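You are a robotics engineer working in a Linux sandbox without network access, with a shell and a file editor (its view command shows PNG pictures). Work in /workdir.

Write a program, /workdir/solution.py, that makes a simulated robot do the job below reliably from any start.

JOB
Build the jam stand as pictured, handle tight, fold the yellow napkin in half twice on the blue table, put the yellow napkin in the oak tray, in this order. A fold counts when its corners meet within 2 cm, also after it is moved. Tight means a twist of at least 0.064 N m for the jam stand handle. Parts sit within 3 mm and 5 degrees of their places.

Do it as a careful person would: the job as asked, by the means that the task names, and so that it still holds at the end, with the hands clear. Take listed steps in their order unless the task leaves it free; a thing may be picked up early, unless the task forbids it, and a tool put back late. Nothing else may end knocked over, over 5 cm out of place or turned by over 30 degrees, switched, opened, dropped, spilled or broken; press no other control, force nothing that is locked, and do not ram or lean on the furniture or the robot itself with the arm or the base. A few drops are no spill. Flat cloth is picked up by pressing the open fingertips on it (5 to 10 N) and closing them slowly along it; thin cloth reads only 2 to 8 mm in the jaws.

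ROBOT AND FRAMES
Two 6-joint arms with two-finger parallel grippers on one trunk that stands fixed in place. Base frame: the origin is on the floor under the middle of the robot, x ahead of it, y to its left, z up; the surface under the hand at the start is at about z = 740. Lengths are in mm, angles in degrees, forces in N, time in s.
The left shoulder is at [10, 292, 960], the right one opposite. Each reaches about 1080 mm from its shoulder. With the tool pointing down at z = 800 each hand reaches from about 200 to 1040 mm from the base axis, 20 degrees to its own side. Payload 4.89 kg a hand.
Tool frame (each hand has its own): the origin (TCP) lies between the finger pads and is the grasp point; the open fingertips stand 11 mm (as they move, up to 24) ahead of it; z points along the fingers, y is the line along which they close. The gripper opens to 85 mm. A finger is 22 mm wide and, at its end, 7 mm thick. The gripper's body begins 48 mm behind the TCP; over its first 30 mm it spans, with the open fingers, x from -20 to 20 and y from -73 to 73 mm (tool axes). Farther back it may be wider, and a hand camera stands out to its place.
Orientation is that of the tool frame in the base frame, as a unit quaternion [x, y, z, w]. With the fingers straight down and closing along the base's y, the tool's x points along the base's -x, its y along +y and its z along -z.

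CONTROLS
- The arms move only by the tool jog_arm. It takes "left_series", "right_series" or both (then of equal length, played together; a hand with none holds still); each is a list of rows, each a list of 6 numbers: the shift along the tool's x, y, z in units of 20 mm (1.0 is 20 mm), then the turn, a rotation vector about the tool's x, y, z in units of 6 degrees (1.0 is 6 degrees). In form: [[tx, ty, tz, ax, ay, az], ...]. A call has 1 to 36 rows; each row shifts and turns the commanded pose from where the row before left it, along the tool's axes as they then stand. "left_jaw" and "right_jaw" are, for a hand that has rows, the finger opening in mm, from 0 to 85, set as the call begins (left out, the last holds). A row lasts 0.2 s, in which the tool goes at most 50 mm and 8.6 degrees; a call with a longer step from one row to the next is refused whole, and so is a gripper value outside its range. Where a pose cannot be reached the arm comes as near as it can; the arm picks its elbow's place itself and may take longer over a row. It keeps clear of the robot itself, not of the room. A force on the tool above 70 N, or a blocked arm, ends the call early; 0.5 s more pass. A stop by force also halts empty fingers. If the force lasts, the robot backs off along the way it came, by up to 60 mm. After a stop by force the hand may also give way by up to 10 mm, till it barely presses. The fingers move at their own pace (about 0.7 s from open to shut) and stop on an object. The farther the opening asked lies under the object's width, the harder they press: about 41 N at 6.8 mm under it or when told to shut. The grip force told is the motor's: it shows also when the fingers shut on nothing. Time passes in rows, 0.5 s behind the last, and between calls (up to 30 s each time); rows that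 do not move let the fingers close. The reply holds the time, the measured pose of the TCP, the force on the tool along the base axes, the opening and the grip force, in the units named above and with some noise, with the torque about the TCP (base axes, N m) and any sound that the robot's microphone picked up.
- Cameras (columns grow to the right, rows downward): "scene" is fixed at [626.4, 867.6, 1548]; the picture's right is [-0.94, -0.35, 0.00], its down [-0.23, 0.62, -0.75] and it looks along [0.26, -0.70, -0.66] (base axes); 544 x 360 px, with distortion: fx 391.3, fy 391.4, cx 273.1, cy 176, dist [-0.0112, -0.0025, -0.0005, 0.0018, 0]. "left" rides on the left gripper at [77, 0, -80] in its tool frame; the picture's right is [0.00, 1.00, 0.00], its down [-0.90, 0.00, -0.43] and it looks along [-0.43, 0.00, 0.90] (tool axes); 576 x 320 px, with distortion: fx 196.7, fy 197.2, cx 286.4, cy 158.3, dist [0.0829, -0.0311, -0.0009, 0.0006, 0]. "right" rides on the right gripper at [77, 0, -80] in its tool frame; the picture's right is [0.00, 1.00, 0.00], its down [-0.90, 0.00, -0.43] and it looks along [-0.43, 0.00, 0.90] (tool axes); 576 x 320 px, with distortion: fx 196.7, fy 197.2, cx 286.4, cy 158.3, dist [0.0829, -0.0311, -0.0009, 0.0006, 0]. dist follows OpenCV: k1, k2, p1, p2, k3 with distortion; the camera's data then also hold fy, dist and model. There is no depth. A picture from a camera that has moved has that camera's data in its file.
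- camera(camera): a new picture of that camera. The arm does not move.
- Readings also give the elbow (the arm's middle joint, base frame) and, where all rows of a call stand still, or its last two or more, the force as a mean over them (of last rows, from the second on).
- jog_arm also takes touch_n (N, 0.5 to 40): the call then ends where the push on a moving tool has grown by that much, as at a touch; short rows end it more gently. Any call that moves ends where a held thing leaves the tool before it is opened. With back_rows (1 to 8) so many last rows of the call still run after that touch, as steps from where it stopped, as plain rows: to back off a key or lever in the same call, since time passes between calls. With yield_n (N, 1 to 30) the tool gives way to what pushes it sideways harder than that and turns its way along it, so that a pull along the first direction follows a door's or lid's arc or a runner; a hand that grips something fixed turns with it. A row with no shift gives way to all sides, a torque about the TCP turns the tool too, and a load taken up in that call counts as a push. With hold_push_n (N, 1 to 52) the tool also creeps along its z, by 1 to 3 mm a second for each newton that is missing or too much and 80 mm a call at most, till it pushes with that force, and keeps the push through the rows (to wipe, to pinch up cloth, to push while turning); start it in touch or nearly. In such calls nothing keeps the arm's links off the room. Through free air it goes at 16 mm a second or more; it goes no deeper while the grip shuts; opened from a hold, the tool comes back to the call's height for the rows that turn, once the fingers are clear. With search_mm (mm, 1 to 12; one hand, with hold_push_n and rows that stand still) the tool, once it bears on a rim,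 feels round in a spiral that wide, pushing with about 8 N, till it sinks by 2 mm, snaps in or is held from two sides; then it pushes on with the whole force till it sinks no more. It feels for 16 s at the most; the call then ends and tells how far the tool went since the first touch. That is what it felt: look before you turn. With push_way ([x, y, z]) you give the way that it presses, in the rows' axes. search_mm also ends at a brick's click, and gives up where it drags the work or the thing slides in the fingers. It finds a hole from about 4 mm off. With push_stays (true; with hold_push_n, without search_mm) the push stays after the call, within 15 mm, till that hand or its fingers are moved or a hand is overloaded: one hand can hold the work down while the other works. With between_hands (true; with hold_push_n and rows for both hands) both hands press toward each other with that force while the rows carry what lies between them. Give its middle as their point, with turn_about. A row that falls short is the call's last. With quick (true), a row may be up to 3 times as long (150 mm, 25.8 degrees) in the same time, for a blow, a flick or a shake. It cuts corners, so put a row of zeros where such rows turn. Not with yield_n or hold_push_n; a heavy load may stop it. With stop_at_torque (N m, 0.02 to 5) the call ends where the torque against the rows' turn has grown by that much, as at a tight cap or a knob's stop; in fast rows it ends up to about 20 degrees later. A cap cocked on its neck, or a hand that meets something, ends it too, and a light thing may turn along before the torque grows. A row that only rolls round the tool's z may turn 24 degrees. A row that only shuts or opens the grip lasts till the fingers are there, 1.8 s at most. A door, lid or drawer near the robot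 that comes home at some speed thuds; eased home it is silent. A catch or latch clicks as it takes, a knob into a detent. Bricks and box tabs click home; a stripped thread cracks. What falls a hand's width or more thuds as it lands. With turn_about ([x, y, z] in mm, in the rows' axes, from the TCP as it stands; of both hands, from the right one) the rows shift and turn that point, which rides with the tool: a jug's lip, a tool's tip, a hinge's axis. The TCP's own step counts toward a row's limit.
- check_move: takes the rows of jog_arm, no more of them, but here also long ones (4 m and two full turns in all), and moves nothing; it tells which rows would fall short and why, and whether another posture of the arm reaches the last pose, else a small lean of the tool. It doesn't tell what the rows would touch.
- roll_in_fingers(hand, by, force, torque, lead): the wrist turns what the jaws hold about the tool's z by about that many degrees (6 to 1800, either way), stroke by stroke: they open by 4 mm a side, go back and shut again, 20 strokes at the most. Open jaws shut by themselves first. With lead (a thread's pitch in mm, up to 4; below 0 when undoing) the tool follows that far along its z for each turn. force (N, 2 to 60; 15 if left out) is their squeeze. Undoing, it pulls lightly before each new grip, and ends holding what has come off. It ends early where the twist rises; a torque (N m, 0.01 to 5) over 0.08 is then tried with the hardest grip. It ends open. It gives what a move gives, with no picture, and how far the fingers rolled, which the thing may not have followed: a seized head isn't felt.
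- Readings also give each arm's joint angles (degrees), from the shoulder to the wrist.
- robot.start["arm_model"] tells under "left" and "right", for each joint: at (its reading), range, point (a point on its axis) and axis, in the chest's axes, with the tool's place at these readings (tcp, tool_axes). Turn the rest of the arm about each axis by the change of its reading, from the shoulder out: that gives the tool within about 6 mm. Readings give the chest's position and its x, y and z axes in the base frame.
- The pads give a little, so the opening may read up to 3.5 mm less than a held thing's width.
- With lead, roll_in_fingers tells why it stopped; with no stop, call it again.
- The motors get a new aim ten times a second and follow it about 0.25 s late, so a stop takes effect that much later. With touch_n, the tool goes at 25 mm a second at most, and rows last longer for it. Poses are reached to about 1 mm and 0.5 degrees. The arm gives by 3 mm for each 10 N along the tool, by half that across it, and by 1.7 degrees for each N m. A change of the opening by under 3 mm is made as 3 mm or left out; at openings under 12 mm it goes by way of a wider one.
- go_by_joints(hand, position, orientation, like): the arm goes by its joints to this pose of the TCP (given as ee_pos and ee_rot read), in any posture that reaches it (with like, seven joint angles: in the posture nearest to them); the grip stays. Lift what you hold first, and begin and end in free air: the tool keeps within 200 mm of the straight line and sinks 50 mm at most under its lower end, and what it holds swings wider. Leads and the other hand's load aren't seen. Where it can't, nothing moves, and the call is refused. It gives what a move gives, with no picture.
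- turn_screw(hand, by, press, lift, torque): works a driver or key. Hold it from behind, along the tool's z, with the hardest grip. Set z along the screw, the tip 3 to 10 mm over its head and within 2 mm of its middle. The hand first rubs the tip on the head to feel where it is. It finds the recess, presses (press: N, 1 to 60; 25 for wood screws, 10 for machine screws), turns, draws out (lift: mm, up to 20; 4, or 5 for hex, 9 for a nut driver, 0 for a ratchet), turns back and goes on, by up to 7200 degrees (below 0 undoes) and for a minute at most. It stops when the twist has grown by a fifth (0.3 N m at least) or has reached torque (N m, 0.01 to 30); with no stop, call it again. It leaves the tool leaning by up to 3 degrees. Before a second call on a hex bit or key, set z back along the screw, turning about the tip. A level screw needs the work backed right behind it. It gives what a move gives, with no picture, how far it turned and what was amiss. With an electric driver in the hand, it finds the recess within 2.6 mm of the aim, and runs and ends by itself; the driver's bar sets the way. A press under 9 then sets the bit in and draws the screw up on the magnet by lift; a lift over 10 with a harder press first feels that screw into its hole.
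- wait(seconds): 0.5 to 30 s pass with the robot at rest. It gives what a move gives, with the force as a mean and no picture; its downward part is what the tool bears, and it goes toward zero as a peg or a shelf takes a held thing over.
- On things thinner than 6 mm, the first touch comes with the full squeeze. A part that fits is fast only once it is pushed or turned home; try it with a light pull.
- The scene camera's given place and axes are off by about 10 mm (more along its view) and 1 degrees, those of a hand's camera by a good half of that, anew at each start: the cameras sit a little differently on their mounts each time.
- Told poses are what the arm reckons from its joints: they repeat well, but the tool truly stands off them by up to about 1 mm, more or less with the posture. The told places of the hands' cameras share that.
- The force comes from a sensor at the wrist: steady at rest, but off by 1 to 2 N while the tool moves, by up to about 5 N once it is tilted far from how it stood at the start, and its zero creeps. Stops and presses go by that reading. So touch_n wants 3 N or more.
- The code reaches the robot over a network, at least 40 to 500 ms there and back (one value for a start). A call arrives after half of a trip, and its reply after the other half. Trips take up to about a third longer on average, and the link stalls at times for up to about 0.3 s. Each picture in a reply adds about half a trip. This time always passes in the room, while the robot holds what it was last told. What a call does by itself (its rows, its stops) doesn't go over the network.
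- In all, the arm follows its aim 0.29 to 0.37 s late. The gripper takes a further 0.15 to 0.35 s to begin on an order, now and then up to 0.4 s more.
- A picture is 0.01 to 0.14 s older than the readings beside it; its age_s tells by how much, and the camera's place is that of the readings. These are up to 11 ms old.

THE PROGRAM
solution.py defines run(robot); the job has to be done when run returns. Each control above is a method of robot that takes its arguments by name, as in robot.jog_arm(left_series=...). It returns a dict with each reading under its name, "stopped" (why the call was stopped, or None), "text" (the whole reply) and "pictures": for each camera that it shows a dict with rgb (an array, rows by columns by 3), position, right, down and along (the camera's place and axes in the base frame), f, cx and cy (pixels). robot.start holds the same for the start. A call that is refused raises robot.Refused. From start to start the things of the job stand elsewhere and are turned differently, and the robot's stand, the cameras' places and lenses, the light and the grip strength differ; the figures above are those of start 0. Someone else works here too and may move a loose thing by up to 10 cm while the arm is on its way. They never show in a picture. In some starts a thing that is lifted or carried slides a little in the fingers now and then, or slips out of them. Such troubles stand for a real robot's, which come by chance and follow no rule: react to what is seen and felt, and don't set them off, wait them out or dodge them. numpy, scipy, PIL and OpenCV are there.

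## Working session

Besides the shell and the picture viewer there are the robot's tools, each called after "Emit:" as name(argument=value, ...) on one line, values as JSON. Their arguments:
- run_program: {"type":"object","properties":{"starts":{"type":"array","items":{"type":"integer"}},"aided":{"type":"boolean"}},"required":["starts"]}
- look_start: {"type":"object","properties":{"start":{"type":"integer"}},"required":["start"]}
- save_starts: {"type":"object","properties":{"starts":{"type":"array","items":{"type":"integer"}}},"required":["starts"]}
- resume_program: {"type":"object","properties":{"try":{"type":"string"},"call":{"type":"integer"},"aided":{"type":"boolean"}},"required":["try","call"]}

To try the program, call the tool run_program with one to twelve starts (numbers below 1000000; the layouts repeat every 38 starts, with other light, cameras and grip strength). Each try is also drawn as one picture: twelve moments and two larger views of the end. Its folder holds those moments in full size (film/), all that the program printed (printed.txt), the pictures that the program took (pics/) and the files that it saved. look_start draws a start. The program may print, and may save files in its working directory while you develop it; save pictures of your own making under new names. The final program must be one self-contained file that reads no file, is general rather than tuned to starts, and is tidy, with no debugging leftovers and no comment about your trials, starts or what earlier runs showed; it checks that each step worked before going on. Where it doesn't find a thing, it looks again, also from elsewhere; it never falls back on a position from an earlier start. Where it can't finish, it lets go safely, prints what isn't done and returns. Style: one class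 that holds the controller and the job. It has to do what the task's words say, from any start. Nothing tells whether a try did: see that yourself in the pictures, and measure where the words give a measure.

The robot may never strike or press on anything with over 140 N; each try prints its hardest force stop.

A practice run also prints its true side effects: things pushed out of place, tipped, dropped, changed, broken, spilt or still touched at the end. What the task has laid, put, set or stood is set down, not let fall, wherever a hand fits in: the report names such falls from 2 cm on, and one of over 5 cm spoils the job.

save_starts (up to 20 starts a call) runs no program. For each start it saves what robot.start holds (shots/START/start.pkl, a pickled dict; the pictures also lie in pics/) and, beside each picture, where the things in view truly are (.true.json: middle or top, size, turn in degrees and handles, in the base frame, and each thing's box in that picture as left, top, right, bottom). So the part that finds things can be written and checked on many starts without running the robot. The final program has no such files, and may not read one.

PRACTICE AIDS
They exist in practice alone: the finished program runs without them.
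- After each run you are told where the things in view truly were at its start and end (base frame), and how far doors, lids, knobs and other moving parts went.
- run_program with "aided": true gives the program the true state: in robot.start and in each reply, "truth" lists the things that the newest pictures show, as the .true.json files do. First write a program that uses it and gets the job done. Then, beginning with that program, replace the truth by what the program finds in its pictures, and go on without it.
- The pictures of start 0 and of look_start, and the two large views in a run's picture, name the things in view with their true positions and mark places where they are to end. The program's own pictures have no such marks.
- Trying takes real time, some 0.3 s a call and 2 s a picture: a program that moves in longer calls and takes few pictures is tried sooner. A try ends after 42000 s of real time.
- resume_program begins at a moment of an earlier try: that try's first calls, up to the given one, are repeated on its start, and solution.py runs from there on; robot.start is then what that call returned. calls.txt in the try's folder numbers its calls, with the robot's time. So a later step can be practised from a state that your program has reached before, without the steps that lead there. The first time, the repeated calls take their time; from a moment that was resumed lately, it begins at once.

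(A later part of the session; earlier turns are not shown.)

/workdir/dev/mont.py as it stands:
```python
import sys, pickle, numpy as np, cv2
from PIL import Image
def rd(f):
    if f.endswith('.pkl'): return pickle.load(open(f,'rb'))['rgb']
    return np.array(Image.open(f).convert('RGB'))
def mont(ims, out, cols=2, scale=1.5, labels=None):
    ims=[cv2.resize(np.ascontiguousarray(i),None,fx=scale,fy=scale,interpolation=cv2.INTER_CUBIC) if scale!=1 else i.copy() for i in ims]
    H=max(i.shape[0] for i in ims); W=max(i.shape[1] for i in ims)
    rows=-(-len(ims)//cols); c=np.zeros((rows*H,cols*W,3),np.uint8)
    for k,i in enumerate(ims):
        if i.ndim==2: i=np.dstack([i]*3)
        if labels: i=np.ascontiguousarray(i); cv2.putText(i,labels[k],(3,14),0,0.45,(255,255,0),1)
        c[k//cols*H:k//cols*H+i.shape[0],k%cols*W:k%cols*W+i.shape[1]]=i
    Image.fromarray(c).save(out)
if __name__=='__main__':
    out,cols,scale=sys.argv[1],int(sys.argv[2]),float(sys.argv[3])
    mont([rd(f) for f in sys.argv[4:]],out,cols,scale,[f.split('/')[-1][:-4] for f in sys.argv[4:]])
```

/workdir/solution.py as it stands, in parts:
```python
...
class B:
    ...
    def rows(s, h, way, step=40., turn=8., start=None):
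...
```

View /workdir/view/a.png

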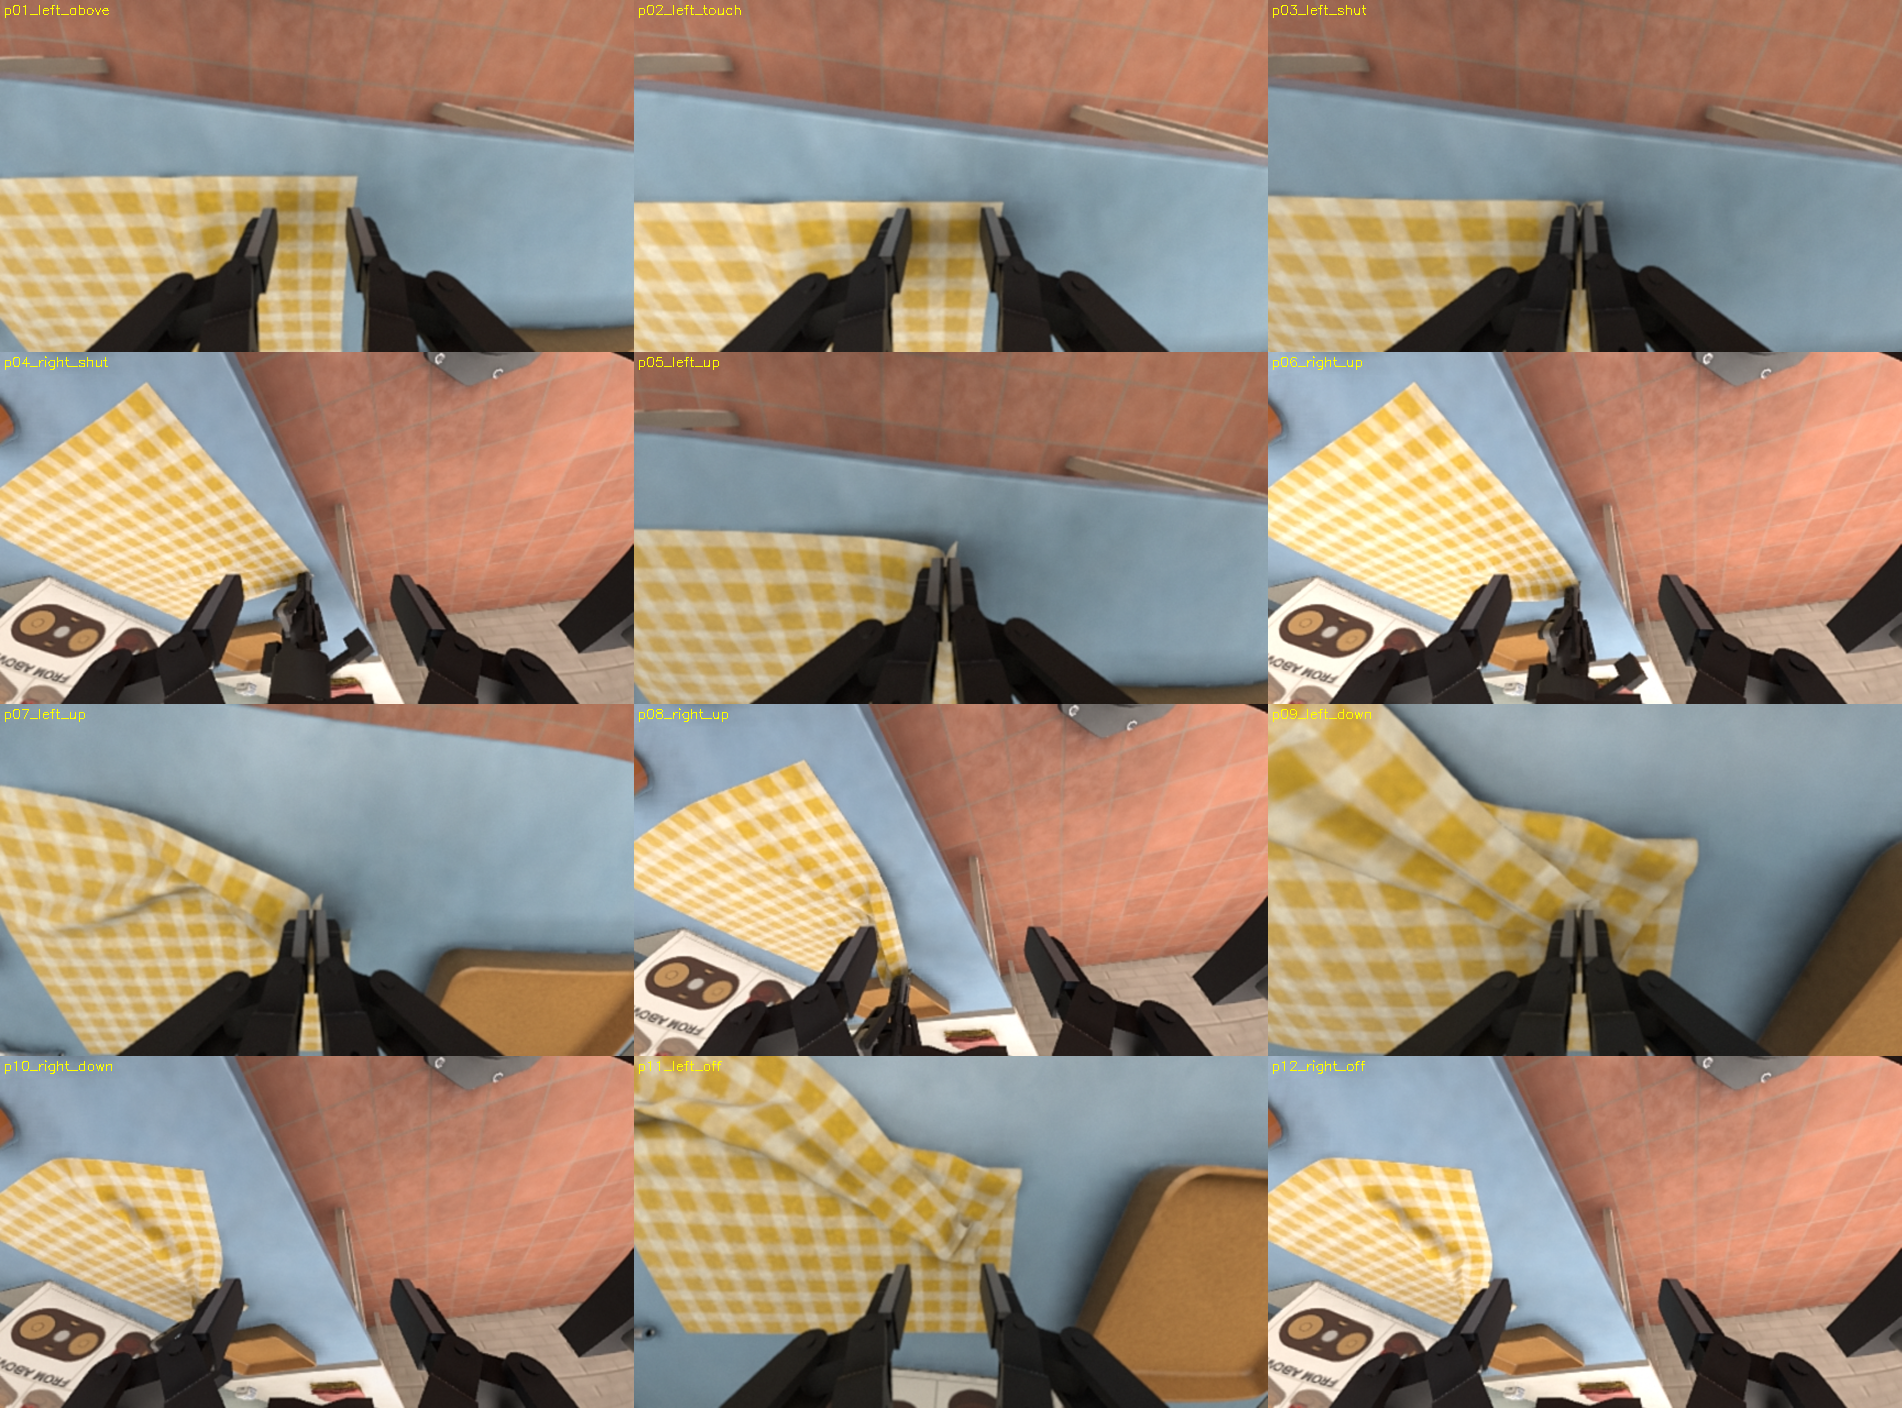

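```bash
cd /workdir && cat > dev/base.py <<'E'
import numpy as np, cv2, pickle
from scipy.spatial.transform import Rotation as Rot
DOWN = np.diag([-1.0, 1.0, -1.0]); UP = np.array([0, 0, 1.])
def rz(a): return Rot.from_euler('z', a, degrees=True).as_matrix()
def ry(a): return Rot.from_euler('y', a, degrees=True).as_matrix()
def rx(a): return Rot.from_euler('x', a, degrees=True).as_matrix()
def rv(v, a): return Rot.from_rotvec(np.array(v, float)/np.linalg.norm(v)*a, degrees=True).as_matrix()
np.set_printoptions(precision=1, suppress=True, linewidth=200)
class B:
    def __init__(s, robot):
        s.r = robot; s.last = robot.start; s.got = robot.start; s.n = 0
        s.cmd = {h: s.aim(h) for h in ('left', 'right')}
    def pose(s, h):
        return np.array(s.last[h+'_ee_pos'], float), Rot.from_quat(s.last[h+'_ee_rot']).as_matrix()
    def aim(s, h):
        p, R = s.pose(h); f = R.T @ np.array(s.last[h+'_force'])
        if np.linalg.norm(f) < 3: f = f*0
        return p - R @ (f*[.15, .15, .3]), R
    def move(s, ways, jaw=None, step=40., turn=8., hold=0, tag='', **kw):
        hs = list(ways); cur = {h: s.cmd[h] for h in hs}; rows = {h: [] for h in hs}
        for k in range(len(ways[hs[0]])):
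            n = 1; seg = {}
            for h in hs:
                p, R = cur[h]; q, Q = ways[h][k]; q = np.array(q, float); Q = R if Q is None else Q
                w = Rot.from_matrix(R.T @ Q).as_rotvec(degrees=True); seg[h] = (q-p, w); cur[h] = (q, Q, R)
                n = max(n, int(np.ceil(max(np.linalg.norm(q-p)/step, np.linalg.norm(w)/turn) - 1e-6)))
            for h in hs:
                d, w = seg[h]; R = cur[h][2]; dR = Rot.from_rotvec(w/n, degrees=True).as_matrix(); cur[h] = cur[h][:2]
                for i in range(n):
                    rows[h].append([float(v) for v in np.r_[R.T@d/n/20, w/n/6]]); R = R@dR
        for h in hs: rows[h] += [[0.]*6]*hold
        for i in range(0, len(rows[hs[0]]), 36):
            a = {h+'_series': rows[h][i:i+36] for h in hs}
            if jaw is not None:
                for h in hs: a[h+'_jaw'] = jaw[h] if isinstance(jaw, dict) else jaw
            s.last = s.r.jog_arm(**a, **kw)
            if s.last['stopped']: break
        for h in hs:
            p, R = s.aim(h); err = p - cur[h][0]; ang = np.degrees(Rot.from_matrix(R @ cur[h][1].T).magnitude())
            bad = s.last['stopped'] or 'hold_push_n' in kw or np.linalg.norm(err) > 3 or ang > 2
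            s.cmd[h] = (p, R if ang > 1.5 else cur[h][1]) if bad else cur[h]
            s.say(h, '%s err %s %.1f' % (tag, err, ang))
        return s.last
    def go(s, h, p, R=None, **kw): return s.move({h: [(p, R)]}, **kw)
    def still(s, hs, n=3, **kw):
        hs = [hs] if isinstance(hs, str) else hs
        return s.move({h: [s.cmd[h]] for h in hs}, hold=n-1, **kw)
    def say(s, h, t=''):
        l = s.last
        print(h[0].upper(), t, 't', l['time_s'], l[h+'_ee_pos'], 'F', l.get(h+'_mean force', l[h+'_force']), 'T', l[h+'_torque'], 'w', l[h+'_width'], l[h+'_gripper_force'], (l['stopped'] or '').replace('\n', ' '), s.extra())
    def extra(s):
        return [x for x in s.last['text'].split('\n') if not x.startswith(('left_', 'right_', 'chest', 'time_s', 'left joints', 'right joints', 'stopped'))] or ''
    def snap(s, c, name=''):
        got = s.r.camera(camera=c); s.n += 1; s.got = got
        d = dict(got['pictures'][c]); d['reply'] = {k: v for k, v in s.last.items() if k != 'pictures'}
        d['truth'] = got.get('truth')
        pickle.dump(d, open('p%02d_%s_%s.pkl' % (s.n, c, name), 'wb'))
        return d
    def thing(s, name): return [t for t in s.got.get('truth') or [] if t['name'] == name]
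    def nap(s):
        for t in s.thing('yellow napkin'):
            print('NAP', t['own_corners'], t['top_z'], t['lies_open']); return np.array(t['own_corners'])
def tipz(w): return np.interp(w, [0, 20, 40, 60, 85], [24.5, 24, 22.5, 19, 11])
E
cat > dev/e3.py <<'E'
def run(robot):
    b = B(robot); HS = ['left', 'right']
    var = {554.7: 0, 542.6: 1, 706.5: 2, 622.7: 3}[robot.start['left_ee_pos'][0]]
    A, Bc, C, D = b.nap().astype(float)
    ex = (D-A+C-Bc); ex /= np.linalg.norm(ex); ey = np.cross(UP, ex); yaw = np.degrees(np.arctan2(ex[1], ex[0]))
    W = [40, 30, 40, 30][var]; ins = [8, 8, 8, 3][var]; side = W/2 + 12
    t0 = {'left': 14, 'right': 27}; t1 = [{'left': 14, 'right': 27}, {'left': 36, 'right': 36}, {'left': 0, 'right': 0}, {'left': 36, 'right': 36}][var]
    apex = [150, 150, 110, 110][var]
    def ori(t): return rz(yaw) @ ry(-t) @ DOWN
    def tcp(pt, t, w):
        R = ori(t); return pt - R @ np.array([11*min(1, t/10), 0, tipz(w)]), R
    src = {'left': D - ins*ex - side*ey, 'right': C - ins*ex + side*ey}
    dst = {'left': A + ins*ex - side*ey, 'right': Bc + ins*ex + side*ey}
    b.move({h: [(np.r_[src[h][:2]-[80, 0], 950], ori(t0[h])), tcp(src[h] + 12*UP, t0[h], W)] for h in HS}, jaw=W)
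    for h in HS:
        b.move({h: [tcp(src[h] - 6*UP, t0[h], W)]}, step=3, touch_n=4, tag='touch')
    for h in HS:
        way = [float(v) for v in ori(t0[h]).T @ -UP]
        b.still(h, 4, jaw=0, hold_push_n=7, push_way=way, tag='pinch')
    b.snap('left', 'shut'); b.nap(); b.snap('right', 'shut')
    def at(f, z): return {h: tcp(src[h]*(1-f) + dst[h]*f + z*UP, t0[h]*(1-f) + t1[h]*f, 0) for h in HS}
    def path(pts, **kw): b.move({h: [at(*x)[h] for x in pts] for h in HS}, **kw)
    path([(0.02, 20), (0.25, apex*0.65), (0.5, apex)], step=20)
    b.snap('scene', 'apex'); b.nap()
    path([(0.75, apex*0.6), (0.93, 25), (1, 8)], step=20)
    b.snap('left', 'down'); b.nap(); b.snap('right', 'down')
    b.still(HS, 3, jaw=W+10)
    path([(1, 40)], step=20)
    b.snap('left', 'off'); b.nap(); b.snap('right', 'off')
    b.move({'left': [([700, 100, 930], DOWN)], 'right': [([650, -300, 1000], DOWN)]}, jaw=85)
    b.snap('left', 'end'); b.nap(); b.snap('scene', 'end')
E
cat dev/base.py dev/e3.py > solution.py
```

```text
(no output)
```

Emit:
run_program(starts=[0,1,2,3], aided=true)

```text
start 0: the program ran to its end; ended at 34 s after 19 calls; force stops 0; side effects: none; picture: runs/006_start0/film.png
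truly, at the start (base frame, mm): jam stand base middle [686.0, -294.0, 755.0], turned -94.0 degrees; marmalade pot middle [827.0, -198.0, 770.0], turned -97.0 degrees; jam pot lid middle [920.0, -272.0, 754.0], turned -82.0 degrees; raspberry jam pot middle [796.0, -308.0, 770.0], turned -99.0 degrees; jam pot lid middle [918.0, -349.0, 754.0], turned -91.0 degrees; jam spoon middle [822.0, -463.0, 804.0], turned -94.0 degrees; jam spoon middle [874.0, -467.0, 804.0], turned -94.0 degrees; jam stand handle middle [1033.0, -222.0, 751.0], turned -166.0 degrees; yellow napkin middle [835.0, 25.0, 741.0], its own corners [[637.0, 177.0, 741.0], [679.0, -172.0, 741.0], [1034.0, -129.0, 741.0], [991.0, 221.0, 741.0]], 99% lying open; blue table top [960.0, 20.0, 740.0], turned -90.0 degrees; napkin tray top [903.0, 428.0, 745.0], turned -87.0 degrees; spoon block middle [848.0, -465.0, 751.0], turned -94.0 degrees
truly, at the end (base frame, mm): jam stand base middle [686.0, -294.0, 755.0], turned -94.0 degrees; marmalade pot middle [827.0, -198.0, 770.0], turned -97.0 degrees; jam pot lid middle [920.0, -272.0, 754.0], turned -82.0 degrees; raspberry jam pot middle [796.0, -308.0, 770.0], turned -99.0 degrees; jam pot lid middle [918.0, -349.0, 754.0], turned -91.0 degrees; jam spoon middle [822.0, -463.0, 804.0], turned -94.0 degrees; jam spoon middle [874.0, -467.0, 804.0], turned -94.0 degrees; jam stand handle middle [1033.0, -222.0, 751.0], turned -166.0 degrees; yellow napkin middle [724.0, 12.0, 742.0], its own corners [[646.0, 187.0, 741.0], [666.0, -168.0, 741.0], [700.0, -151.0, 746.0], [655.0, 176.0, 746.0]], 46% lying open; blue table top [960.0, 20.0, 740.0], turned -90.0 degrees; napkin tray top [903.0, 428.0, 745.0], turned -87.0 degrees; spoon block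 middle [848.0, -465.0, 751.0], turned -94.0 degrees; oak tray middle [903.0, 428.0, 757.0], turned -87.0 degrees
.6, 1.2] T [0.07, -0.01, 0.02] w 39.9 0.0  
L touch err [0.3 0.3 5.9] 0.3 t 6.4 [992.4, 189.2, 765.4] F [0.5, 0.0, 1.0] T [0.06, 0.07, 0.02] w 40.5 0.2 stopped in row 6 (left hand): the force on the tool changed by as much as was asked; the commanded pose now lies on the row's line, as far along as the tool got 
R touch err [0.1 1.  5.5] 0.3 t 8.5 [1021.9, -97.3, 765.5] F [-0.4, -0.4, 2.1] T [0.04, 0.03, 0.01] w 39.9 0.2 stopped in row 6 (right hand): the force on the tool changed by as much as was asked; the commanded pose now lies on the row's line, as far along as the tool got 
L pinch err [ 0.3 -0.2 -0.1] 0.2 t 15.0 [992.5, 189.0, 767.1] F [-0.61, 0.41, 7.06] T [-0.01, -0.03, 0.02] w 2.4 10.7  
R pinch err [-0.4  3.8  0.1] 0.7 t 17.4 [1020.8, -92.4, 767.3] F [-2.06, 7.62, 6.61] T [0.44, -0.01, 0.12] w 2.1 40.6  
NAP [[645.0, 185.0, 741.0], [689.0, -169.0, 741.0], [1039.0, -103.0, 741.0], [996.0, 200.0, 741.0]] 754.0 0.96
L  err [-1.5 -2.3 -3.2] 0.7 t 21.5 [821.4, 163.7, 914.1] F [1.7, -11.9, -0.5] T [-0.28, -0.06, 0.07] w 2.7 12.0  
R  err [-1.3 -0.9 -3.7] 0.9 t 21.5 [849.7, -118.1, 914.3] F [-1.7, 11.1, 0.7] T [0.41, 0.08, 0.07] w 2.1 40.3  
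NAP [[646.0, 185.0, 741.0], [685.0, -170.0, 741.0], [867.0, -120.0, 873.0], [827.0, 177.0, 890.0]] 900.0 0.51
L  err [0.9 0.3 2.2] 0.7 t 25.2 [654.8, 145.0, 777.5] F [2.3, -14.2, -0.2] T [-0.38, -0.01, 0.09] w 3.3 14.0  
R  err [ 0.8 -1.3  0.3] 0.8 t 25.2 [682.2, -138.7, 776.4] F [-2.1, 13.5, 1.0] T [0.49, 0.09, 0.09] w 2.1 40.5  
NAP [[645.0, 187.0, 741.0], [666.0, -169.0, 741.0], [700.0, -146.0, 742.0], [656.0, 169.0, 747.0]] 763.0 0.46
L  err [ 0.7 -5.9  2. ] 1.8 t 29.4 [654.2, 140.9, 777.4] F [0.22, -0.36, -0.32] T [0.0, 0.0, 0.02] w 50.1 0.0  
R  err [-1.   4.  -0.1] 1.9 t 29.4 [680.7, -135.4, 775.7] F [-0.62, -0.43, 1.11] T [0.13, 0.01, 0.04] w 50.4 0.1  
L  err [ 0.7  7.9 -0.3] 1.8 t 30.6 [654.2, 154.7, 807.1] F [0.7, 0.0, -0.4] T [0.03, 0.09, 0.02] w 50.1 0.0  
R  err [ 2.6 -7.3  1.2] 2.0 t 30.6 [684.3, -146.7, 809.0] F [-0.7, -0.9, 0.9] T [0.11, -0.03, 0.03] w 50.4 0.1  
NAP [[646.0, 187.0, 741.0], [666.0, -168.0, 741.0], [700.0, -151.0, 746.0], [655.0, 176.0, 746.0]] 763.0 0.46
L  err [-0.3 -0.3 -0.1] 0.2 t 33.3 [699.7, 99.7, 929.9] F [0.0, 0.0, -0.2] T [-0.01, 0.0, -0.01] w 85.2 0.0  
R  err [-0.4  0.2  0.3] 0.2 t 33.3 [649.6, -299.8, 1000.3] F [0.3, -0.3, -0.7] T [0.03, 0.04, 0.0] w 85.2 0.0  
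NAP [[646.0, 187.0, 741.0], [666.0, -168.0, 741.0], [700.0, -151.0, 746.0], [655.0, 176.0, 746.0]] 763.0 0.46

start 1: the program ran to its end; ended at 29 s after 19 calls; force stops 0; side effects: none; picture: runs/006_start1/film.png
truly, at the start (base frame, mm): jam stand base middle [704.0, -285.0, 755.0], turned -93.0 degrees; marmalade pot middle [822.0, -205.0, 770.0], turned -96.0 degrees; jam pot lid middle [928.0, -221.0, 754.0], turned -99.0 degrees; raspberry jam pot middle [800.0, -281.0, 770.0], turned -88.0 degrees; jam pot lid middle [888.0, -361.0, 754.0], turned -81.0 degrees; jam spoon middle [851.0, -464.0, 804.0], turned -98.0 degrees; jam spoon middle [903.0, -471.0, 804.0], turned -98.0 degrees; jam stand handle middle [1040.0, -272.0, 751.0], turned -144.0 degrees; yellow napkin middle [835.0, 25.0, 741.0], its own corners [[637.0, 177.0, 741.0], [679.0, -172.0, 741.0], [1034.0, -129.0, 741.0], [991.0, 221.0, 741.0]], 99% lying open; blue table top [960.0, 20.0, 740.0], turned -90.0 degrees; napkin tray top [812.0, 425.0, 745.0], turned -91.0 degrees
truly, at the end (base frame, mm): jam stand base middle [704.0, -285.0, 755.0], turned -93.0 degrees; marmalade pot middle [822.0, -205.0, 770.0], turned -96.0 degrees; jam pot lid middle [928.0, -221.0, 754.0], turned -99.0 degrees; raspberry jam pot middle [800.0, -281.0, 770.0], turned -88.0 degrees; jam pot lid middle [888.0, -361.0, 754.0], turned -81.0 degrees; jam spoon middle [851.0, -464.0, 804.0], turned -98.0 degrees; jam spoon middle [903.0, -471.0, 804.0], turned -98.0 degrees; jam stand handle middle [1040.0, -272.0, 751.0], turned -144.0 degrees; yellow napkin middle [757.0, 50.0, 743.0], its own corners [[601.0, 179.0, 741.0], [704.0, -164.0, 741.0], [934.0, 45.0,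 741.0], [654.0, 177.0, 752.0]], 59% lying open; blue table top [960.0, 20.0, 740.0], turned -90.0 degrees; napkin tray top [812.0, 425.0, 745.0], turned -91.0 degrees; spoon block middle [877.0, -468.0, 751.0], turned -98.0 degrees; oak tray middle [812.0, 425.0, 757.0], turned -91.0 degrees
] F [0.7, 1.3, -0.2] T [-0.19, 0.03, -0.13] w 30.4 0.0  
L touch err [ 0.8 -0.   6.7] 0.2 t 7.9 [992.2, 193.8, 766.9] F [0.5, -0.3, 1.6] T [0.01, 0.13, 0.03] w 30.4 0.0 stopped in row 6 (left hand): the force on the tool changed by as much as was asked; the commanded pose now lies on the row's line, as far along as the tool got 
R touch err [-1.3  1.3  6.4] 0.2 t 9.7 [1020.7, -102.0, 767.1] F [0.2, 0.9, 1.2] T [-0.15, -0.01, -0.11] w 30.4 0.1 stopped in row 6 (right hand): the force on the tool changed by as much as was asked; the commanded pose now lies on the row's line, as far along as the tool got 
L pinch err [ 1.3 -0.1 -1.4] 0.6 t 12.3 [993.2, 193.6, 767.5] F [-0.44, -0.41, 6.82] T [0.02, 0.16, 0.03] w 1.6 39.5  
R pinch err [ 0.5 -0.  -2. ] 0.3 t 14.5 [1020.6, -102.0, 767.1] F [-0.74, 0.73, 6.26] T [-0.14, 0.08, -0.1] w 0.0 29.8  
NAP [[641.0, 189.0, 741.0], [687.0, -165.0, 741.0], [1038.0, -112.0, 740.0], [993.0, 207.0, 741.0]] 753.0 0.98
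L  err [-1.7  1.  -3.5] 0.4 t 18.4 [815.2, 173.2, 914.4] F [0.9, -0.7, 1.0] T [0.07, 0.17, 0.07] w 1.6 39.3  
R  err [-0.9 -0.9 -2.7] 0.3 t 18.4 [848.9, -125.0, 914.9] F [0.9, 1.1, -0.1] T [-0.14, 0.06, -0.15] w 0.0 29.2  
NAP [[617.0, 181.0, 741.0], [702.0, -166.0, 741.0], [997.0, 0.0, 741.0], [826.0, 180.0, 876.0]] 900.0 0.7
L  err [ 0.3  0.5 -0.4] 0.3 t 22.0 [643.1, 151.0, 774.9] F [1.7, -0.7, 1.4] T [0.04, 0.3, 0.11] w 1.6 39.7  
R  err [0.2 0.4 0.2] 0.3 t 22.0 [678.4, -144.5, 775.5] F [0.9, 1.2, 0.2] T [-0.15, 0.08, -0.15] w 0.0 29.2  
NAP [[601.0, 179.0, 741.0], [704.0, -164.0, 741.0], [934.0, 44.0, 741.0], [658.0, 164.0, 743.0]] 769.0 0.59
L  err [ 0.3  0.5 -0.4] 0.3 t 24.4 [643.1, 151.0, 774.9] F [1.68, -0.71, 1.23] T [0.06, 0.32, 0.11] w 40.4 0.1  
R  err [0.3 0.4 0.3] 0.2 t 24.4 [678.5, -144.5, 775.6] F [0.95, 1.38, 0.22] T [-0.18, 0.12, -0.17] w 40.0 0.0  
L  err [ 0.3  0.2 -0.7] 0.3 t 25.6 [643.1, 150.7, 806.6] F [1.3, -0.6, 1.1] T [0.04, 0.29, 0.09] w 40.4 0.1  
R  err [ 0.   0.4 -0.6] 0.3 t 25.6 [678.2, -144.5, 806.7] F [0.8, 1.4, -0.2] T [-0.19, 0.04, -0.2] w 40.0 0.0  
NAP [[601.0, 179.0, 741.0], [704.0, -164.0, 741.0], [934.0, 45.0, 741.0], [654.0, 177.0, 752.0]] 766.0 0.59
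L  err [-1.1  0.4  0.1] 0.3 t 28.3 [698.9, 100.4, 930.1] F [0.1, 0.4, 0.2] T [-0.08, 0.02, -0.01] w 85.2 0.0  
R  err [0.3 0.1 0. ] 0.3 t 28.3 [650.3, -299.9, 1000.0] F [0.3, 0.1, 0.4] T [-0.01, 0.07, -0.01] w 85.2 0.1  
NAP [[601.0, 179.0, 741.0], [704.0, -164.0, 741.0], [934.0, 45.0, 741.0], [654.0, 177.0, 752.0]] 766.0 0.59

start 2: the program ran to its end; ended at 32 s after 19 calls; force stops 0; side effects: none; picture: runs/006_start2/film.png
truly, at the start (base frame, mm): jam stand base middle [679.0, -274.0, 755.0], turned -85.0 degrees; marmalade pot middle [789.0, -224.0, 770.0], turned -117.0 degrees; jam pot lid middle [887.0, -236.0, 754.0], turned -77.0 degrees; raspberry jam pot middle [793.0, -317.0, 770.0], turned -100.0 degrees; jam pot lid middle [891.0, -385.0, 754.0], turned -96.0 degrees; jam spoon middle [757.0, -424.0, 804.0], turned -90.0 degrees; jam spoon middle [809.0, -424.0, 804.0], turned -90.0 degrees; jam stand handle middle [1080.0, -227.0, 751.0], turned -142.0 degrees; yellow napkin middle [835.0, 25.0, 741.0], its own corners [[637.0, 177.0, 741.0], [679.0, -172.0, 741.0], [1034.0, -129.0, 741.0], [991.0, 221.0, 741.0]], 99% lying open; blue table top [960.0, 20.0, 740.0], turned -90.0 degrees; napkin tray top [921.0, 396.0, 745.0], turned -102.0 degrees; oak tray middle [921.0, 396.0, 757.0], turned -102.0 degrees; spoon block middle [783.0, -424.0, 751.0], turned -90.0 degrees
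truly, at the end (base frame, mm): jam stand base middle [679.0, -274.0, 755.0], turned -85.0 degrees; marmalade pot middle [789.0, -224.0, 770.0], turned -117.0 degrees; jam pot lid middle [887.0, -236.0, 754.0], turned -77.0 degrees; raspberry jam pot middle [793.0, -317.0, 770.0], turned -100.0 degrees; jam pot lid middle [891.0, -385.0, 754.0], turned -96.0 degrees; jam spoon middle [757.0, -424.0, 804.0], turned -90.0 degrees; jam spoon middle [809.0, -424.0, 804.0], turned -90.0 degrees; jam stand handle middle [1080.0, -227.0, 751.0], turned -142.0 degrees; yellow napkin middle [745.0, 44.0, 743.0], its own corners [[593.0, 175.0, 741.0], [698.0, -166.0, 741.0], [915.0, 33.0, 741.0], [634.0, 160.0, 745.0]], 56% lying open; blue table top [960.0, 20.0, 740.0], turned -90.0 degrees; napkin tray top [921.0, 396.0, 745.0], turned -102.0 degrees; spoon block middle [783.0, -424.0, 751.0], turned -90.0 degrees; oak tray middle [921.0, 396.0, 757.0], turned -102.0 degrees
he tool changed by as much as was asked; the commanded pose now lies on the row's line, as far along as the tool got 
R touch err [-0.2  0.7  6.3] 0.3 t 9.1 [1021.6, -97.6, 766.3] F [0.1, -0.2, 0.9] T [-0.02, 0.01, 0.02] w 40.0 0.1 stopped in row 6 (right hand): the force on the tool changed by as much as was asked; the commanded pose now lies on the row's line, as far along as the tool got 
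L pinch err [ 0.6 -0.1 -0.9] 0.3 t 14.2 [992.3, 189.1, 766.6] F [0.0, 0.7, 6.73] T [0.02, -0.03, -0.01] w 1.2 43.7  
R pinch err [ 1.1  0.4 -0.7] 0.6 t 16.5 [1022.3, -97.1, 767.5] F [0.14, 0.82, 7.01] T [-0.03, 0.03, -0.02] w 0.0 35.4  
NAP [[643.0, 187.0, 741.0], [689.0, -168.0, 741.0], [1032.0, -93.0, 740.0], [995.0, 202.0, 741.0]] 755.0 0.96
L  err [145.9  18.4 -80.7] 6.1 t 18.8 [968.4, 186.2, 795.6] F [-0.6, -0.7, 0.0] T [0.09, -0.08, 0.01] w 1.2 44.1 stopped in row 4 (right hand): the held thing left the tool; the commanded pose is now the measured one 
R  err [140.   16.6 -83.2] 12.0 t 18.8 [997.5, -101.5, 794.2] F [0.6, -0.1, -0.4] T [0.0, 0.05, -0.01] w 0.0 35.6 stopped in row 4 (right hand): the held thing left the tool; the commanded pose is now the measured one 
NAP [[643.0, 187.0, 741.0], [689.0, -168.0, 741.0], [1041.0, -111.0, 741.0], [971.0, 197.0, 759.0]] 782.0 0.95
L  err [ 0.2  0.6 -0.1] 0.3 t 24.4 [649.0, 146.8, 773.4] F [0.5, -0.5, 0.3] T [0.06, 0.05, 0.03] w 1.2 43.4  
R  err [ 0.3  0.2 -1.2] 0.3 t 24.4 [683.3, -139.1, 772.3] F [0.5, 0.2, 0.3] T [0.0, 0.06, -0.01] w 0.0 35.9  
NAP [[594.0, 174.0, 741.0], [698.0, -165.0, 741.0], [915.0, 33.0, 741.0], [647.0, 161.0, 751.0]] 768.0 0.55
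L  err [0.1 0.6 0. ] 0.2 t 27.3 [648.9, 146.8, 773.5] F [0.22, -0.52, 0.15] T [0.06, 0.05, 0.01] w 50.8 0.0  
R  err [ 0.2  0.2 -1.1] 0.3 t 27.3 [683.2, -139.1, 772.4] F [0.45, 0.16, 0.28] T [0.04, 0.05, 0.0] w 50.0 0.1  
L  err [ 0.1  0.8 -0.2] 0.0 t 28.5 [648.9, 147.0, 805.3] F [0.6, -0.2, -0.1] T [0.02, 0.08, -0.01] w 50.8 0.0  
R  err [ 0.3 -0.  -0.9] 0.3 t 28.5 [683.3, -139.3, 804.6] F [0.4, 0.0, -0.5] T [0.0, 0.09, -0.03] w 50.0 0.1  
NAP [[593.0, 175.0, 741.0], [698.0, -166.0, 741.0], [915.0, 33.0, 741.0], [634.0, 160.0, 745.0]] 766.0 0.56
L  err [0.2 0.5 0.2] 0.2 t 31.4 [700.2, 100.5, 930.2] F [-0.4, -0.3, 0.3] T [0.05, -0.03, -0.01] w 85.2 0.0  
R  err [ 0.   0.3 -0.5] 0.3 t 31.4 [650.0, -299.7, 999.5] F [0.5, -0.2, -0.1] T [0.04, 0.08, 0.0] w 85.2 0.1  
NAP [[593.0, 175.0, 741.0], [698.0, -166.0, 741.0], [915.0, 33.0, 741.0], [634.0, 160.0, 745.0]] 766.0 0.56

start 3: the program ran to its end; ended at 27 s after 19 calls; force stops 0; side effects: none; picture: runs/006_start3/film.png
truly, at the start (base frame, mm): jam stand base middle [684.0, -273.0, 755.0], turned -89.0 degrees; marmalade pot middle [793.0, -251.0, 770.0], turned -86.0 degrees; jam pot lid middle [913.0, -189.0, 754.0], turned -73.0 degrees; raspberry jam pot middle [804.0, -328.0, 770.0], turned -84.0 degrees; jam pot lid middle [835.0, -411.0, 754.0], turned -102.0 degrees; jam spoon middle [703.0, -433.0, 804.0], turned -91.0 degrees; jam spoon middle [755.0, -433.0, 804.0], turned -91.0 degrees; jam stand handle middle [1019.0, -276.0, 751.0], turned 164.0 degrees; yellow napkin middle [835.0, 25.0, 741.0], its own corners [[637.0, 177.0, 741.0], [679.0, -172.0, 741.0], [1034.0, -129.0, 741.0], [991.0, 221.0, 741.0]], 99% lying open; blue table top [960.0, 20.0, 740.0], turned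 -90.0 degrees; napkin tray top [939.0, 374.0, 745.0], turned -91.0 degrees; spoon block middle [729.0, -433.0, 751.0], turned -91.0 degrees; oak tray middle [939.0, 374.0, 757.0], turned -91.0 degrees
truly, at the end (base frame, mm): jam stand base middle [684.0, -273.0, 755.0], turned -89.0 degrees; marmalade pot middle [793.0, -251.0, 770.0], turned -86.0 degrees; jam pot lid middle [913.0, -189.0, 754.0], turned -73.0 degrees; raspberry jam pot middle [804.0, -328.0, 770.0], turned -84.0 degrees; jam pot lid middle [835.0, -411.0, 754.0], turned -102.0 degrees; jam spoon middle [703.0, -433.0, 804.0], turned -91.0 degrees; jam spoon middle [755.0, -433.0, 804.0], turned -91.0 degrees; jam stand handle middle [1019.0, -276.0, 751.0], turned 164.0 degrees; yellow napkin middle [749.0, 42.0, 743.0], its own corners [[600.0, 179.0, 741.0], [702.0, -164.0, 741.0], [910.0, -4.0, 741.0], [643.0, 173.0, 748.0]], 53% lying open; blue table top [960.0, 20.0, 740.0], turned -90.0 degrees; napkin tray top [939.0, 374.0, 745.0], turned -91.0 degrees; spoon block middle [729.0, -433.0, 751.0], turned -91.0 degrees; oak tray middle [939.0, 374.0, 757.0], turned -91.0 degrees
.5] T [-0.18, 0.12, -0.08] w 30.5 0.1  
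L touch err [0.4 0.3 5.4] 0.1 t 7.0 [996.7, 194.8, 765.6] F [-0.7, -0.2, 0.8] T [0.03, -0.07, -0.02] w 30.5 0.0 stopped in row 6 (left hand): the force on the tool changed by as much as was asked; the commanded pose now lies on the row's line, as far along as the tool got 
R touch err [0.6 0.8 7.2] 0.1 t 8.8 [1027.6, -101.9, 767.9] F [1.5, 0.5, 1.4] T [-0.04, 0.19, 0.01] w 30.5 0.4 stopped in row 6 (right hand): the force on the tool changed by as much as was asked; the commanded pose now lies on the row's line, as far along as the tool got 
L pinch err [ 1.1  0.2 -1.9] 0.2 t 11.7 [997.2, 195.0, 765.9] F [-1.41, 0.62, 6.93] T [0.09, 0.0, -0.02] w 1.7 39.8  
R pinch err [ 0.5  0.2 -1.9] 0.4 t 13.5 [1027.4, -101.7, 768.2] F [-0.32, 0.43, 5.52] T [-0.11, 0.11, -0.03] w 0.0 29.3  
NAP [[643.0, 190.0, 741.0], [690.0, -164.0, 741.0], [1042.0, -115.0, 740.0], [995.0, 210.0, 741.0]] 749.0 0.98
L  err [-0.4  0.4 -3.9] 0.2 t 17.7 [816.5, 172.6, 874.0] F [-0.5, -0.4, -0.5] T [0.08, -0.11, -0.01] w 1.7 39.6  
R  err [-0.1 -0.3 -4.3] 0.3 t 17.7 [849.7, -124.4, 873.3] F [0.8, 1.1, 1.2] T [-0.13, 0.18, -0.05] w 0.0 29.1  
NAP [[627.0, 186.0, 741.0], [699.0, -164.0, 741.0], [1013.0, -32.0, 741.0], [824.0, 180.0, 837.0]] 855.0 0.72
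L  err [-0.7 -0.8  0.7] 0.3 t 20.7 [637.1, 149.1, 776.0] F [-0.9, -0.1, -0.4] T [0.02, -0.13, -0.01] w 1.7 40.0  
R  err [-0.1 -0.6 -0.3] 0.3 t 20.7 [673.1, -146.1, 775.0] F [1.3, 0.8, 0.9] T [-0.08, 0.2, -0.05] w 0.0 29.8  
NAP [[600.0, 179.0, 741.0], [702.0, -164.0, 741.0], [910.0, -4.0, 741.0], [648.0, 163.0, 746.0]] 764.0 0.53
L  err [-0.6 -0.8  0.5] 0.3 t 22.8 [637.2, 149.1, 775.8] F [-0.45, -0.02, -0.5] T [0.06, -0.1, 0.0] w 40.3 0.1  
R  err [ 0.1 -0.6 -0.5] 0.3 t 22.8 [673.3, -146.1, 774.8] F [1.52, 0.79, 0.84] T [-0.1, 0.24, -0.06] w 40.1 0.0  
L  err [-0.5 -0.6 -0.3] 0.3 t 23.9 [637.3, 149.3, 807.0] F [-0.6, -0.1, -1.2] T [0.02, -0.16, 0.05] w 40.3 0.1  
R  err [ 0.2 -0.5 -1. ] 0.4 t 23.9 [673.4, -146.0, 806.3] F [1.6, 1.0, 0.1] T [-0.11, 0.17, -0.07] w 40.1 0.1  
NAP [[600.0, 179.0, 741.0], [702.0, -164.0, 741.0], [910.0, -4.0, 741.0], [643.0, 173.0, 748.0]] 763.0 0.53
L  err [-0.5 -0.5  0.5] 0.2 t 26.2 [699.5, 99.5, 930.5] F [-0.3, -0.1, -0.6] T [0.01, -0.04, 0.03] w 84.7 0.1  
R  err [-0.8  0.3  0.5] 0.3 t 26.2 [649.2, -299.7, 1000.5] F [0.9, -0.5, 0.9] T [0.08, 0.13, 0.01] w 85.2 0.1  
NAP [[600.0, 179.0, 741.0], [702.0, -164.0, 741.0], [910.0, -4.0, 741.0], [643.0, 173.0, 748.0]] 763.0 0.53
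```

```bash
cd /workdir; for d in $(ls -d runs/*/ | tail -4); do echo $d; stat -c %y $d/printed.txt; grep NAP $d/printed.txt | cut -c1-220; done; grep -v NAP $d/printed.txt | cut -c1-250
```

```text
runs/006_start0/
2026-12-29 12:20:26.299629912 +0000
NAP [[637.0, 177.0, 741.0], [679.0, -172.0, 741.0], [1034.0, -129.0, 741.0], [991.0, 221.0, 741.0]] 751.0 0.99
NAP [[645.0, 185.0, 741.0], [689.0, -169.0, 741.0], [1039.0, -103.0, 741.0], [996.0, 200.0, 741.0]] 754.0 0.96
NAP [[646.0, 185.0, 741.0], [685.0, -170.0, 741.0], [867.0, -120.0, 873.0], [827.0, 177.0, 890.0]] 900.0 0.51
NAP [[645.0, 187.0, 741.0], [666.0, -169.0, 741.0], [700.0, -146.0, 742.0], [656.0, 169.0, 747.0]] 763.0 0.46
NAP [[646.0, 187.0, 741.0], [666.0, -168.0, 741.0], [700.0, -151.0, 746.0], [655.0, 176.0, 746.0]] 763.0 0.46
NAP [[646.0, 187.0, 741.0], [666.0, -168.0, 741.0], [700.0, -151.0, 746.0], [655.0, 176.0, 746.0]] 763.0 0.46
runs/006_start1/
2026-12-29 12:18:41.379046615 +0000
NAP [[637.0, 177.0, 741.0], [679.0, -172.0, 741.0], [1034.0, -129.0, 741.0], [991.0, 221.0, 741.0]] 751.0 0.99
NAP [[641.0, 189.0, 741.0], [687.0, -165.0, 741.0], [1038.0, -112.0, 740.0], [993.0, 207.0, 741.0]] 753.0 0.98
NAP [[617.0, 181.0, 741.0], [702.0, -166.0, 741.0], [997.0, 0.0, 741.0], [826.0, 180.0, 876.0]] 900.0 0.7
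NAP [[601.0, 179.0, 741.0], [704.0, -164.0, 741.0], [934.0, 44.0, 741.0], [658.0, 164.0, 743.0]] 769.0 0.59
NAP [[601.0, 179.0, 741.0], [704.0, -164.0, 741.0], [934.0, 45.0, 741.0], [654.0, 177.0, 752.0]] 766.0 0.59
NAP [[601.0, 179.0, 741.0], [704.0, -164.0, 741.0], [934.0, 45.0, 741.0], [654.0, 177.0, 752.0]] 766.0 0.59
runs/006_start2/
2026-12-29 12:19:20.223333696 +0000
NAP [[637.0, 177.0, 741.0], [679.0, -172.0, 741.0], [1034.0, -129.0, 741.0], [991.0, 221.0, 741.0]] 751.0 0.99
NAP [[643.0, 187.0, 741.0], [689.0, -168.0, 741.0], [1032.0, -93.0, 740.0], [995.0, 202.0, 741.0]] 755.0 0.96
NAP [[643.0, 187.0, 741.0], [689.0, -168.0, 741.0], [1041.0, -111.0, 741.0], [971.0, 197.0, 759.0]] 782.0 0.95
NAP [[594.0, 174.0, 741.0], [698.0, -165.0, 741.0], [915.0, 33.0, 741.0], [647.0, 161.0, 751.0]] 768.0 0.55
NAP [[593.0, 175.0, 741.0], [698.0, -166.0, 741.0], [915.0, 33.0, 741.0], [634.0, 160.0, 745.0]] 766.0 0.56
NAP [[593.0, 175.0, 741.0], [698.0, -166.0, 741.0], [915.0, 33.0, 741.0], [634.0, 160.0, 745.0]] 766.0 0.56
runs/006_start3/
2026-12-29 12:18:28.837510879 +0000
NAP [[637.0, 177.0, 741.0], [679.0, -172.0, 741.0], [1034.0, -129.0, 741.0], [991.0, 221.0, 741.0]] 751.0 0.99
NAP [[643.0, 190.0, 741.0], [690.0, -164.0, 741.0], [1042.0, -115.0, 740.0], [995.0, 210.0, 741.0]] 749.0 0.98
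NAP [[627.0, 186.0, 741.0], [699.0, -164.0, 741.0], [1013.0, -32.0, 741.0], [824.0, 180.0, 837.0]] 855.0 0.72
NAP [[600.0, 179.0, 741.0], [702.0, -164.0, 741.0], [910.0, -4.0, 741.0], [648.0, 163.0, 746.0]] 764.0 0.53
NAP [[600.0, 179.0, 741.0], [702.0, -164.0, 741.0], [910.0, -4.0, 741.0], [643.0, 173.0, 748.0]] 763.0 0.53
NAP [[600.0, 179.0, 741.0], [702.0, -164.0, 741.0], [910.0, -4.0, 741.0], [643.0, 173.0, 748.0]] 763.0 0.53
L  err [0.5 0.2 1.7] 0.1 t 4.9 [996.8, 194.7, 779.9] F [-0.4, 0.2, -0.8] T [0.01, -0.11, -0.01] w 30.5 0.0  
R  err [0.3 0.6 1.7] 0.1 t 4.9 [1027.3, -102.1, 780.4] F [0.6, 1.4, 0.5] T [-0.18, 0.12, -0.08] w 30.5 0.1  
L touch err [0.4 0.3 5.4] 0.1 t 7.0 [996.7, 194.8, 765.6] F [-0.7, -0.2, 0.8] T [0.03, -0.07, -0.02] w 30.5 0.0 stopped in row 6 (left hand): the force on the tool changed by as much as was asked; the commanded pose now lies on the row's line, as far
R touch err [0.6 0.8 7.2] 0.1 t 8.8 [1027.6, -101.9, 767.9] F [1.5, 0.5, 1.4] T [-0.04, 0.19, 0.01] w 30.5 0.4 stopped in row 6 (right hand): the force on the tool changed by as much as was asked; the commanded pose now lies on the row's line, as far
L pinch err [ 1.1  0.2 -1.9] 0.2 t 11.7 [997.2, 195.0, 765.9] F [-1.41, 0.62, 6.93] T [0.09, 0.0, -0.02] w 1.7 39.8  
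R pinch err [ 0.5  0.2 -1.9] 0.4 t 13.5 [1027.4, -101.7, 768.2] F [-0.32, 0.43, 5.52] T [-0.11, 0.11, -0.03] w 0.0 29.3  
L  err [-0.4  0.4 -3.9] 0.2 t 17.7 [816.5, 172.6, 874.0] F [-0.5, -0.4, -0.5] T [0.08, -0.11, -0.01] w 1.7 39.6  
R  err [-0.1 -0.3 -4.3] 0.3 t 17.7 [849.7, -124.4, 873.3] F [0.8, 1.1, 1.2] T [-0.13, 0.18, -0.05] w 0.0 29.1  
L  err [-0.7 -0.8  0.7] 0.3 t 20.7 [637.1, 149.1, 776.0] F [-0.9, -0.1, -0.4] T [0.02, -0.13, -0.01] w 1.7 40.0  
R  err [-0.1 -0.6 -0.3] 0.3 t 20.7 [673.1, -146.1, 775.0] F [1.3, 0.8, 0.9] T [-0.08, 0.2, -0.05] w 0.0 29.8  
L  err [-0.6 -0.8  0.5] 0.3 t 22.8 [637.2, 149.1, 775.8] F [-0.45, -0.02, -0.5] T [0.06, -0.1, 0.0] w 40.3 0.1  
R  err [ 0.1 -0.6 -0.5] 0.3 t 22.8 [673.3, -146.1, 774.8] F [1.52, 0.79, 0.84] T [-0.1, 0.24, -0.06] w 40.1 0.0  
L  err [-0.5 -0.6 -0.3] 0.3 t 23.9 [637.3, 149.3, 807.0] F [-0.6, -0.1, -1.2] T [0.02, -0.16, 0.05] w 40.3 0.1  
R  err [ 0.2 -0.5 -1. ] 0.4 t 23.9 [673.4, -146.0, 806.3] F [1.6, 1.0, 0.1] T [-0.11, 0.17, -0.07] w 40.1 0.1  
L  err [-0.5 -0.5  0.5] 0.2 t 26.2 [699.5, 99.5, 930.5] F [-0.3, -0.1, -0.6] T [0.01, -0.04, 0.03] w 84.7 0.1  
R  err [-0.8  0.3  0.5] 0.3 t 26.2 [649.2, -299.7, 1000.5] F [0.9, -0.5, 0.9] T [0.08, 0.13, 0.01] w 85.2 0.1  
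```

```bash
cd /workdir; python3 dev/mont.py view/a.png 3 1.1 runs/006_start0/p*.pkl runs/006_start[123]/p02*.pkl
```

```text
(no output)
```

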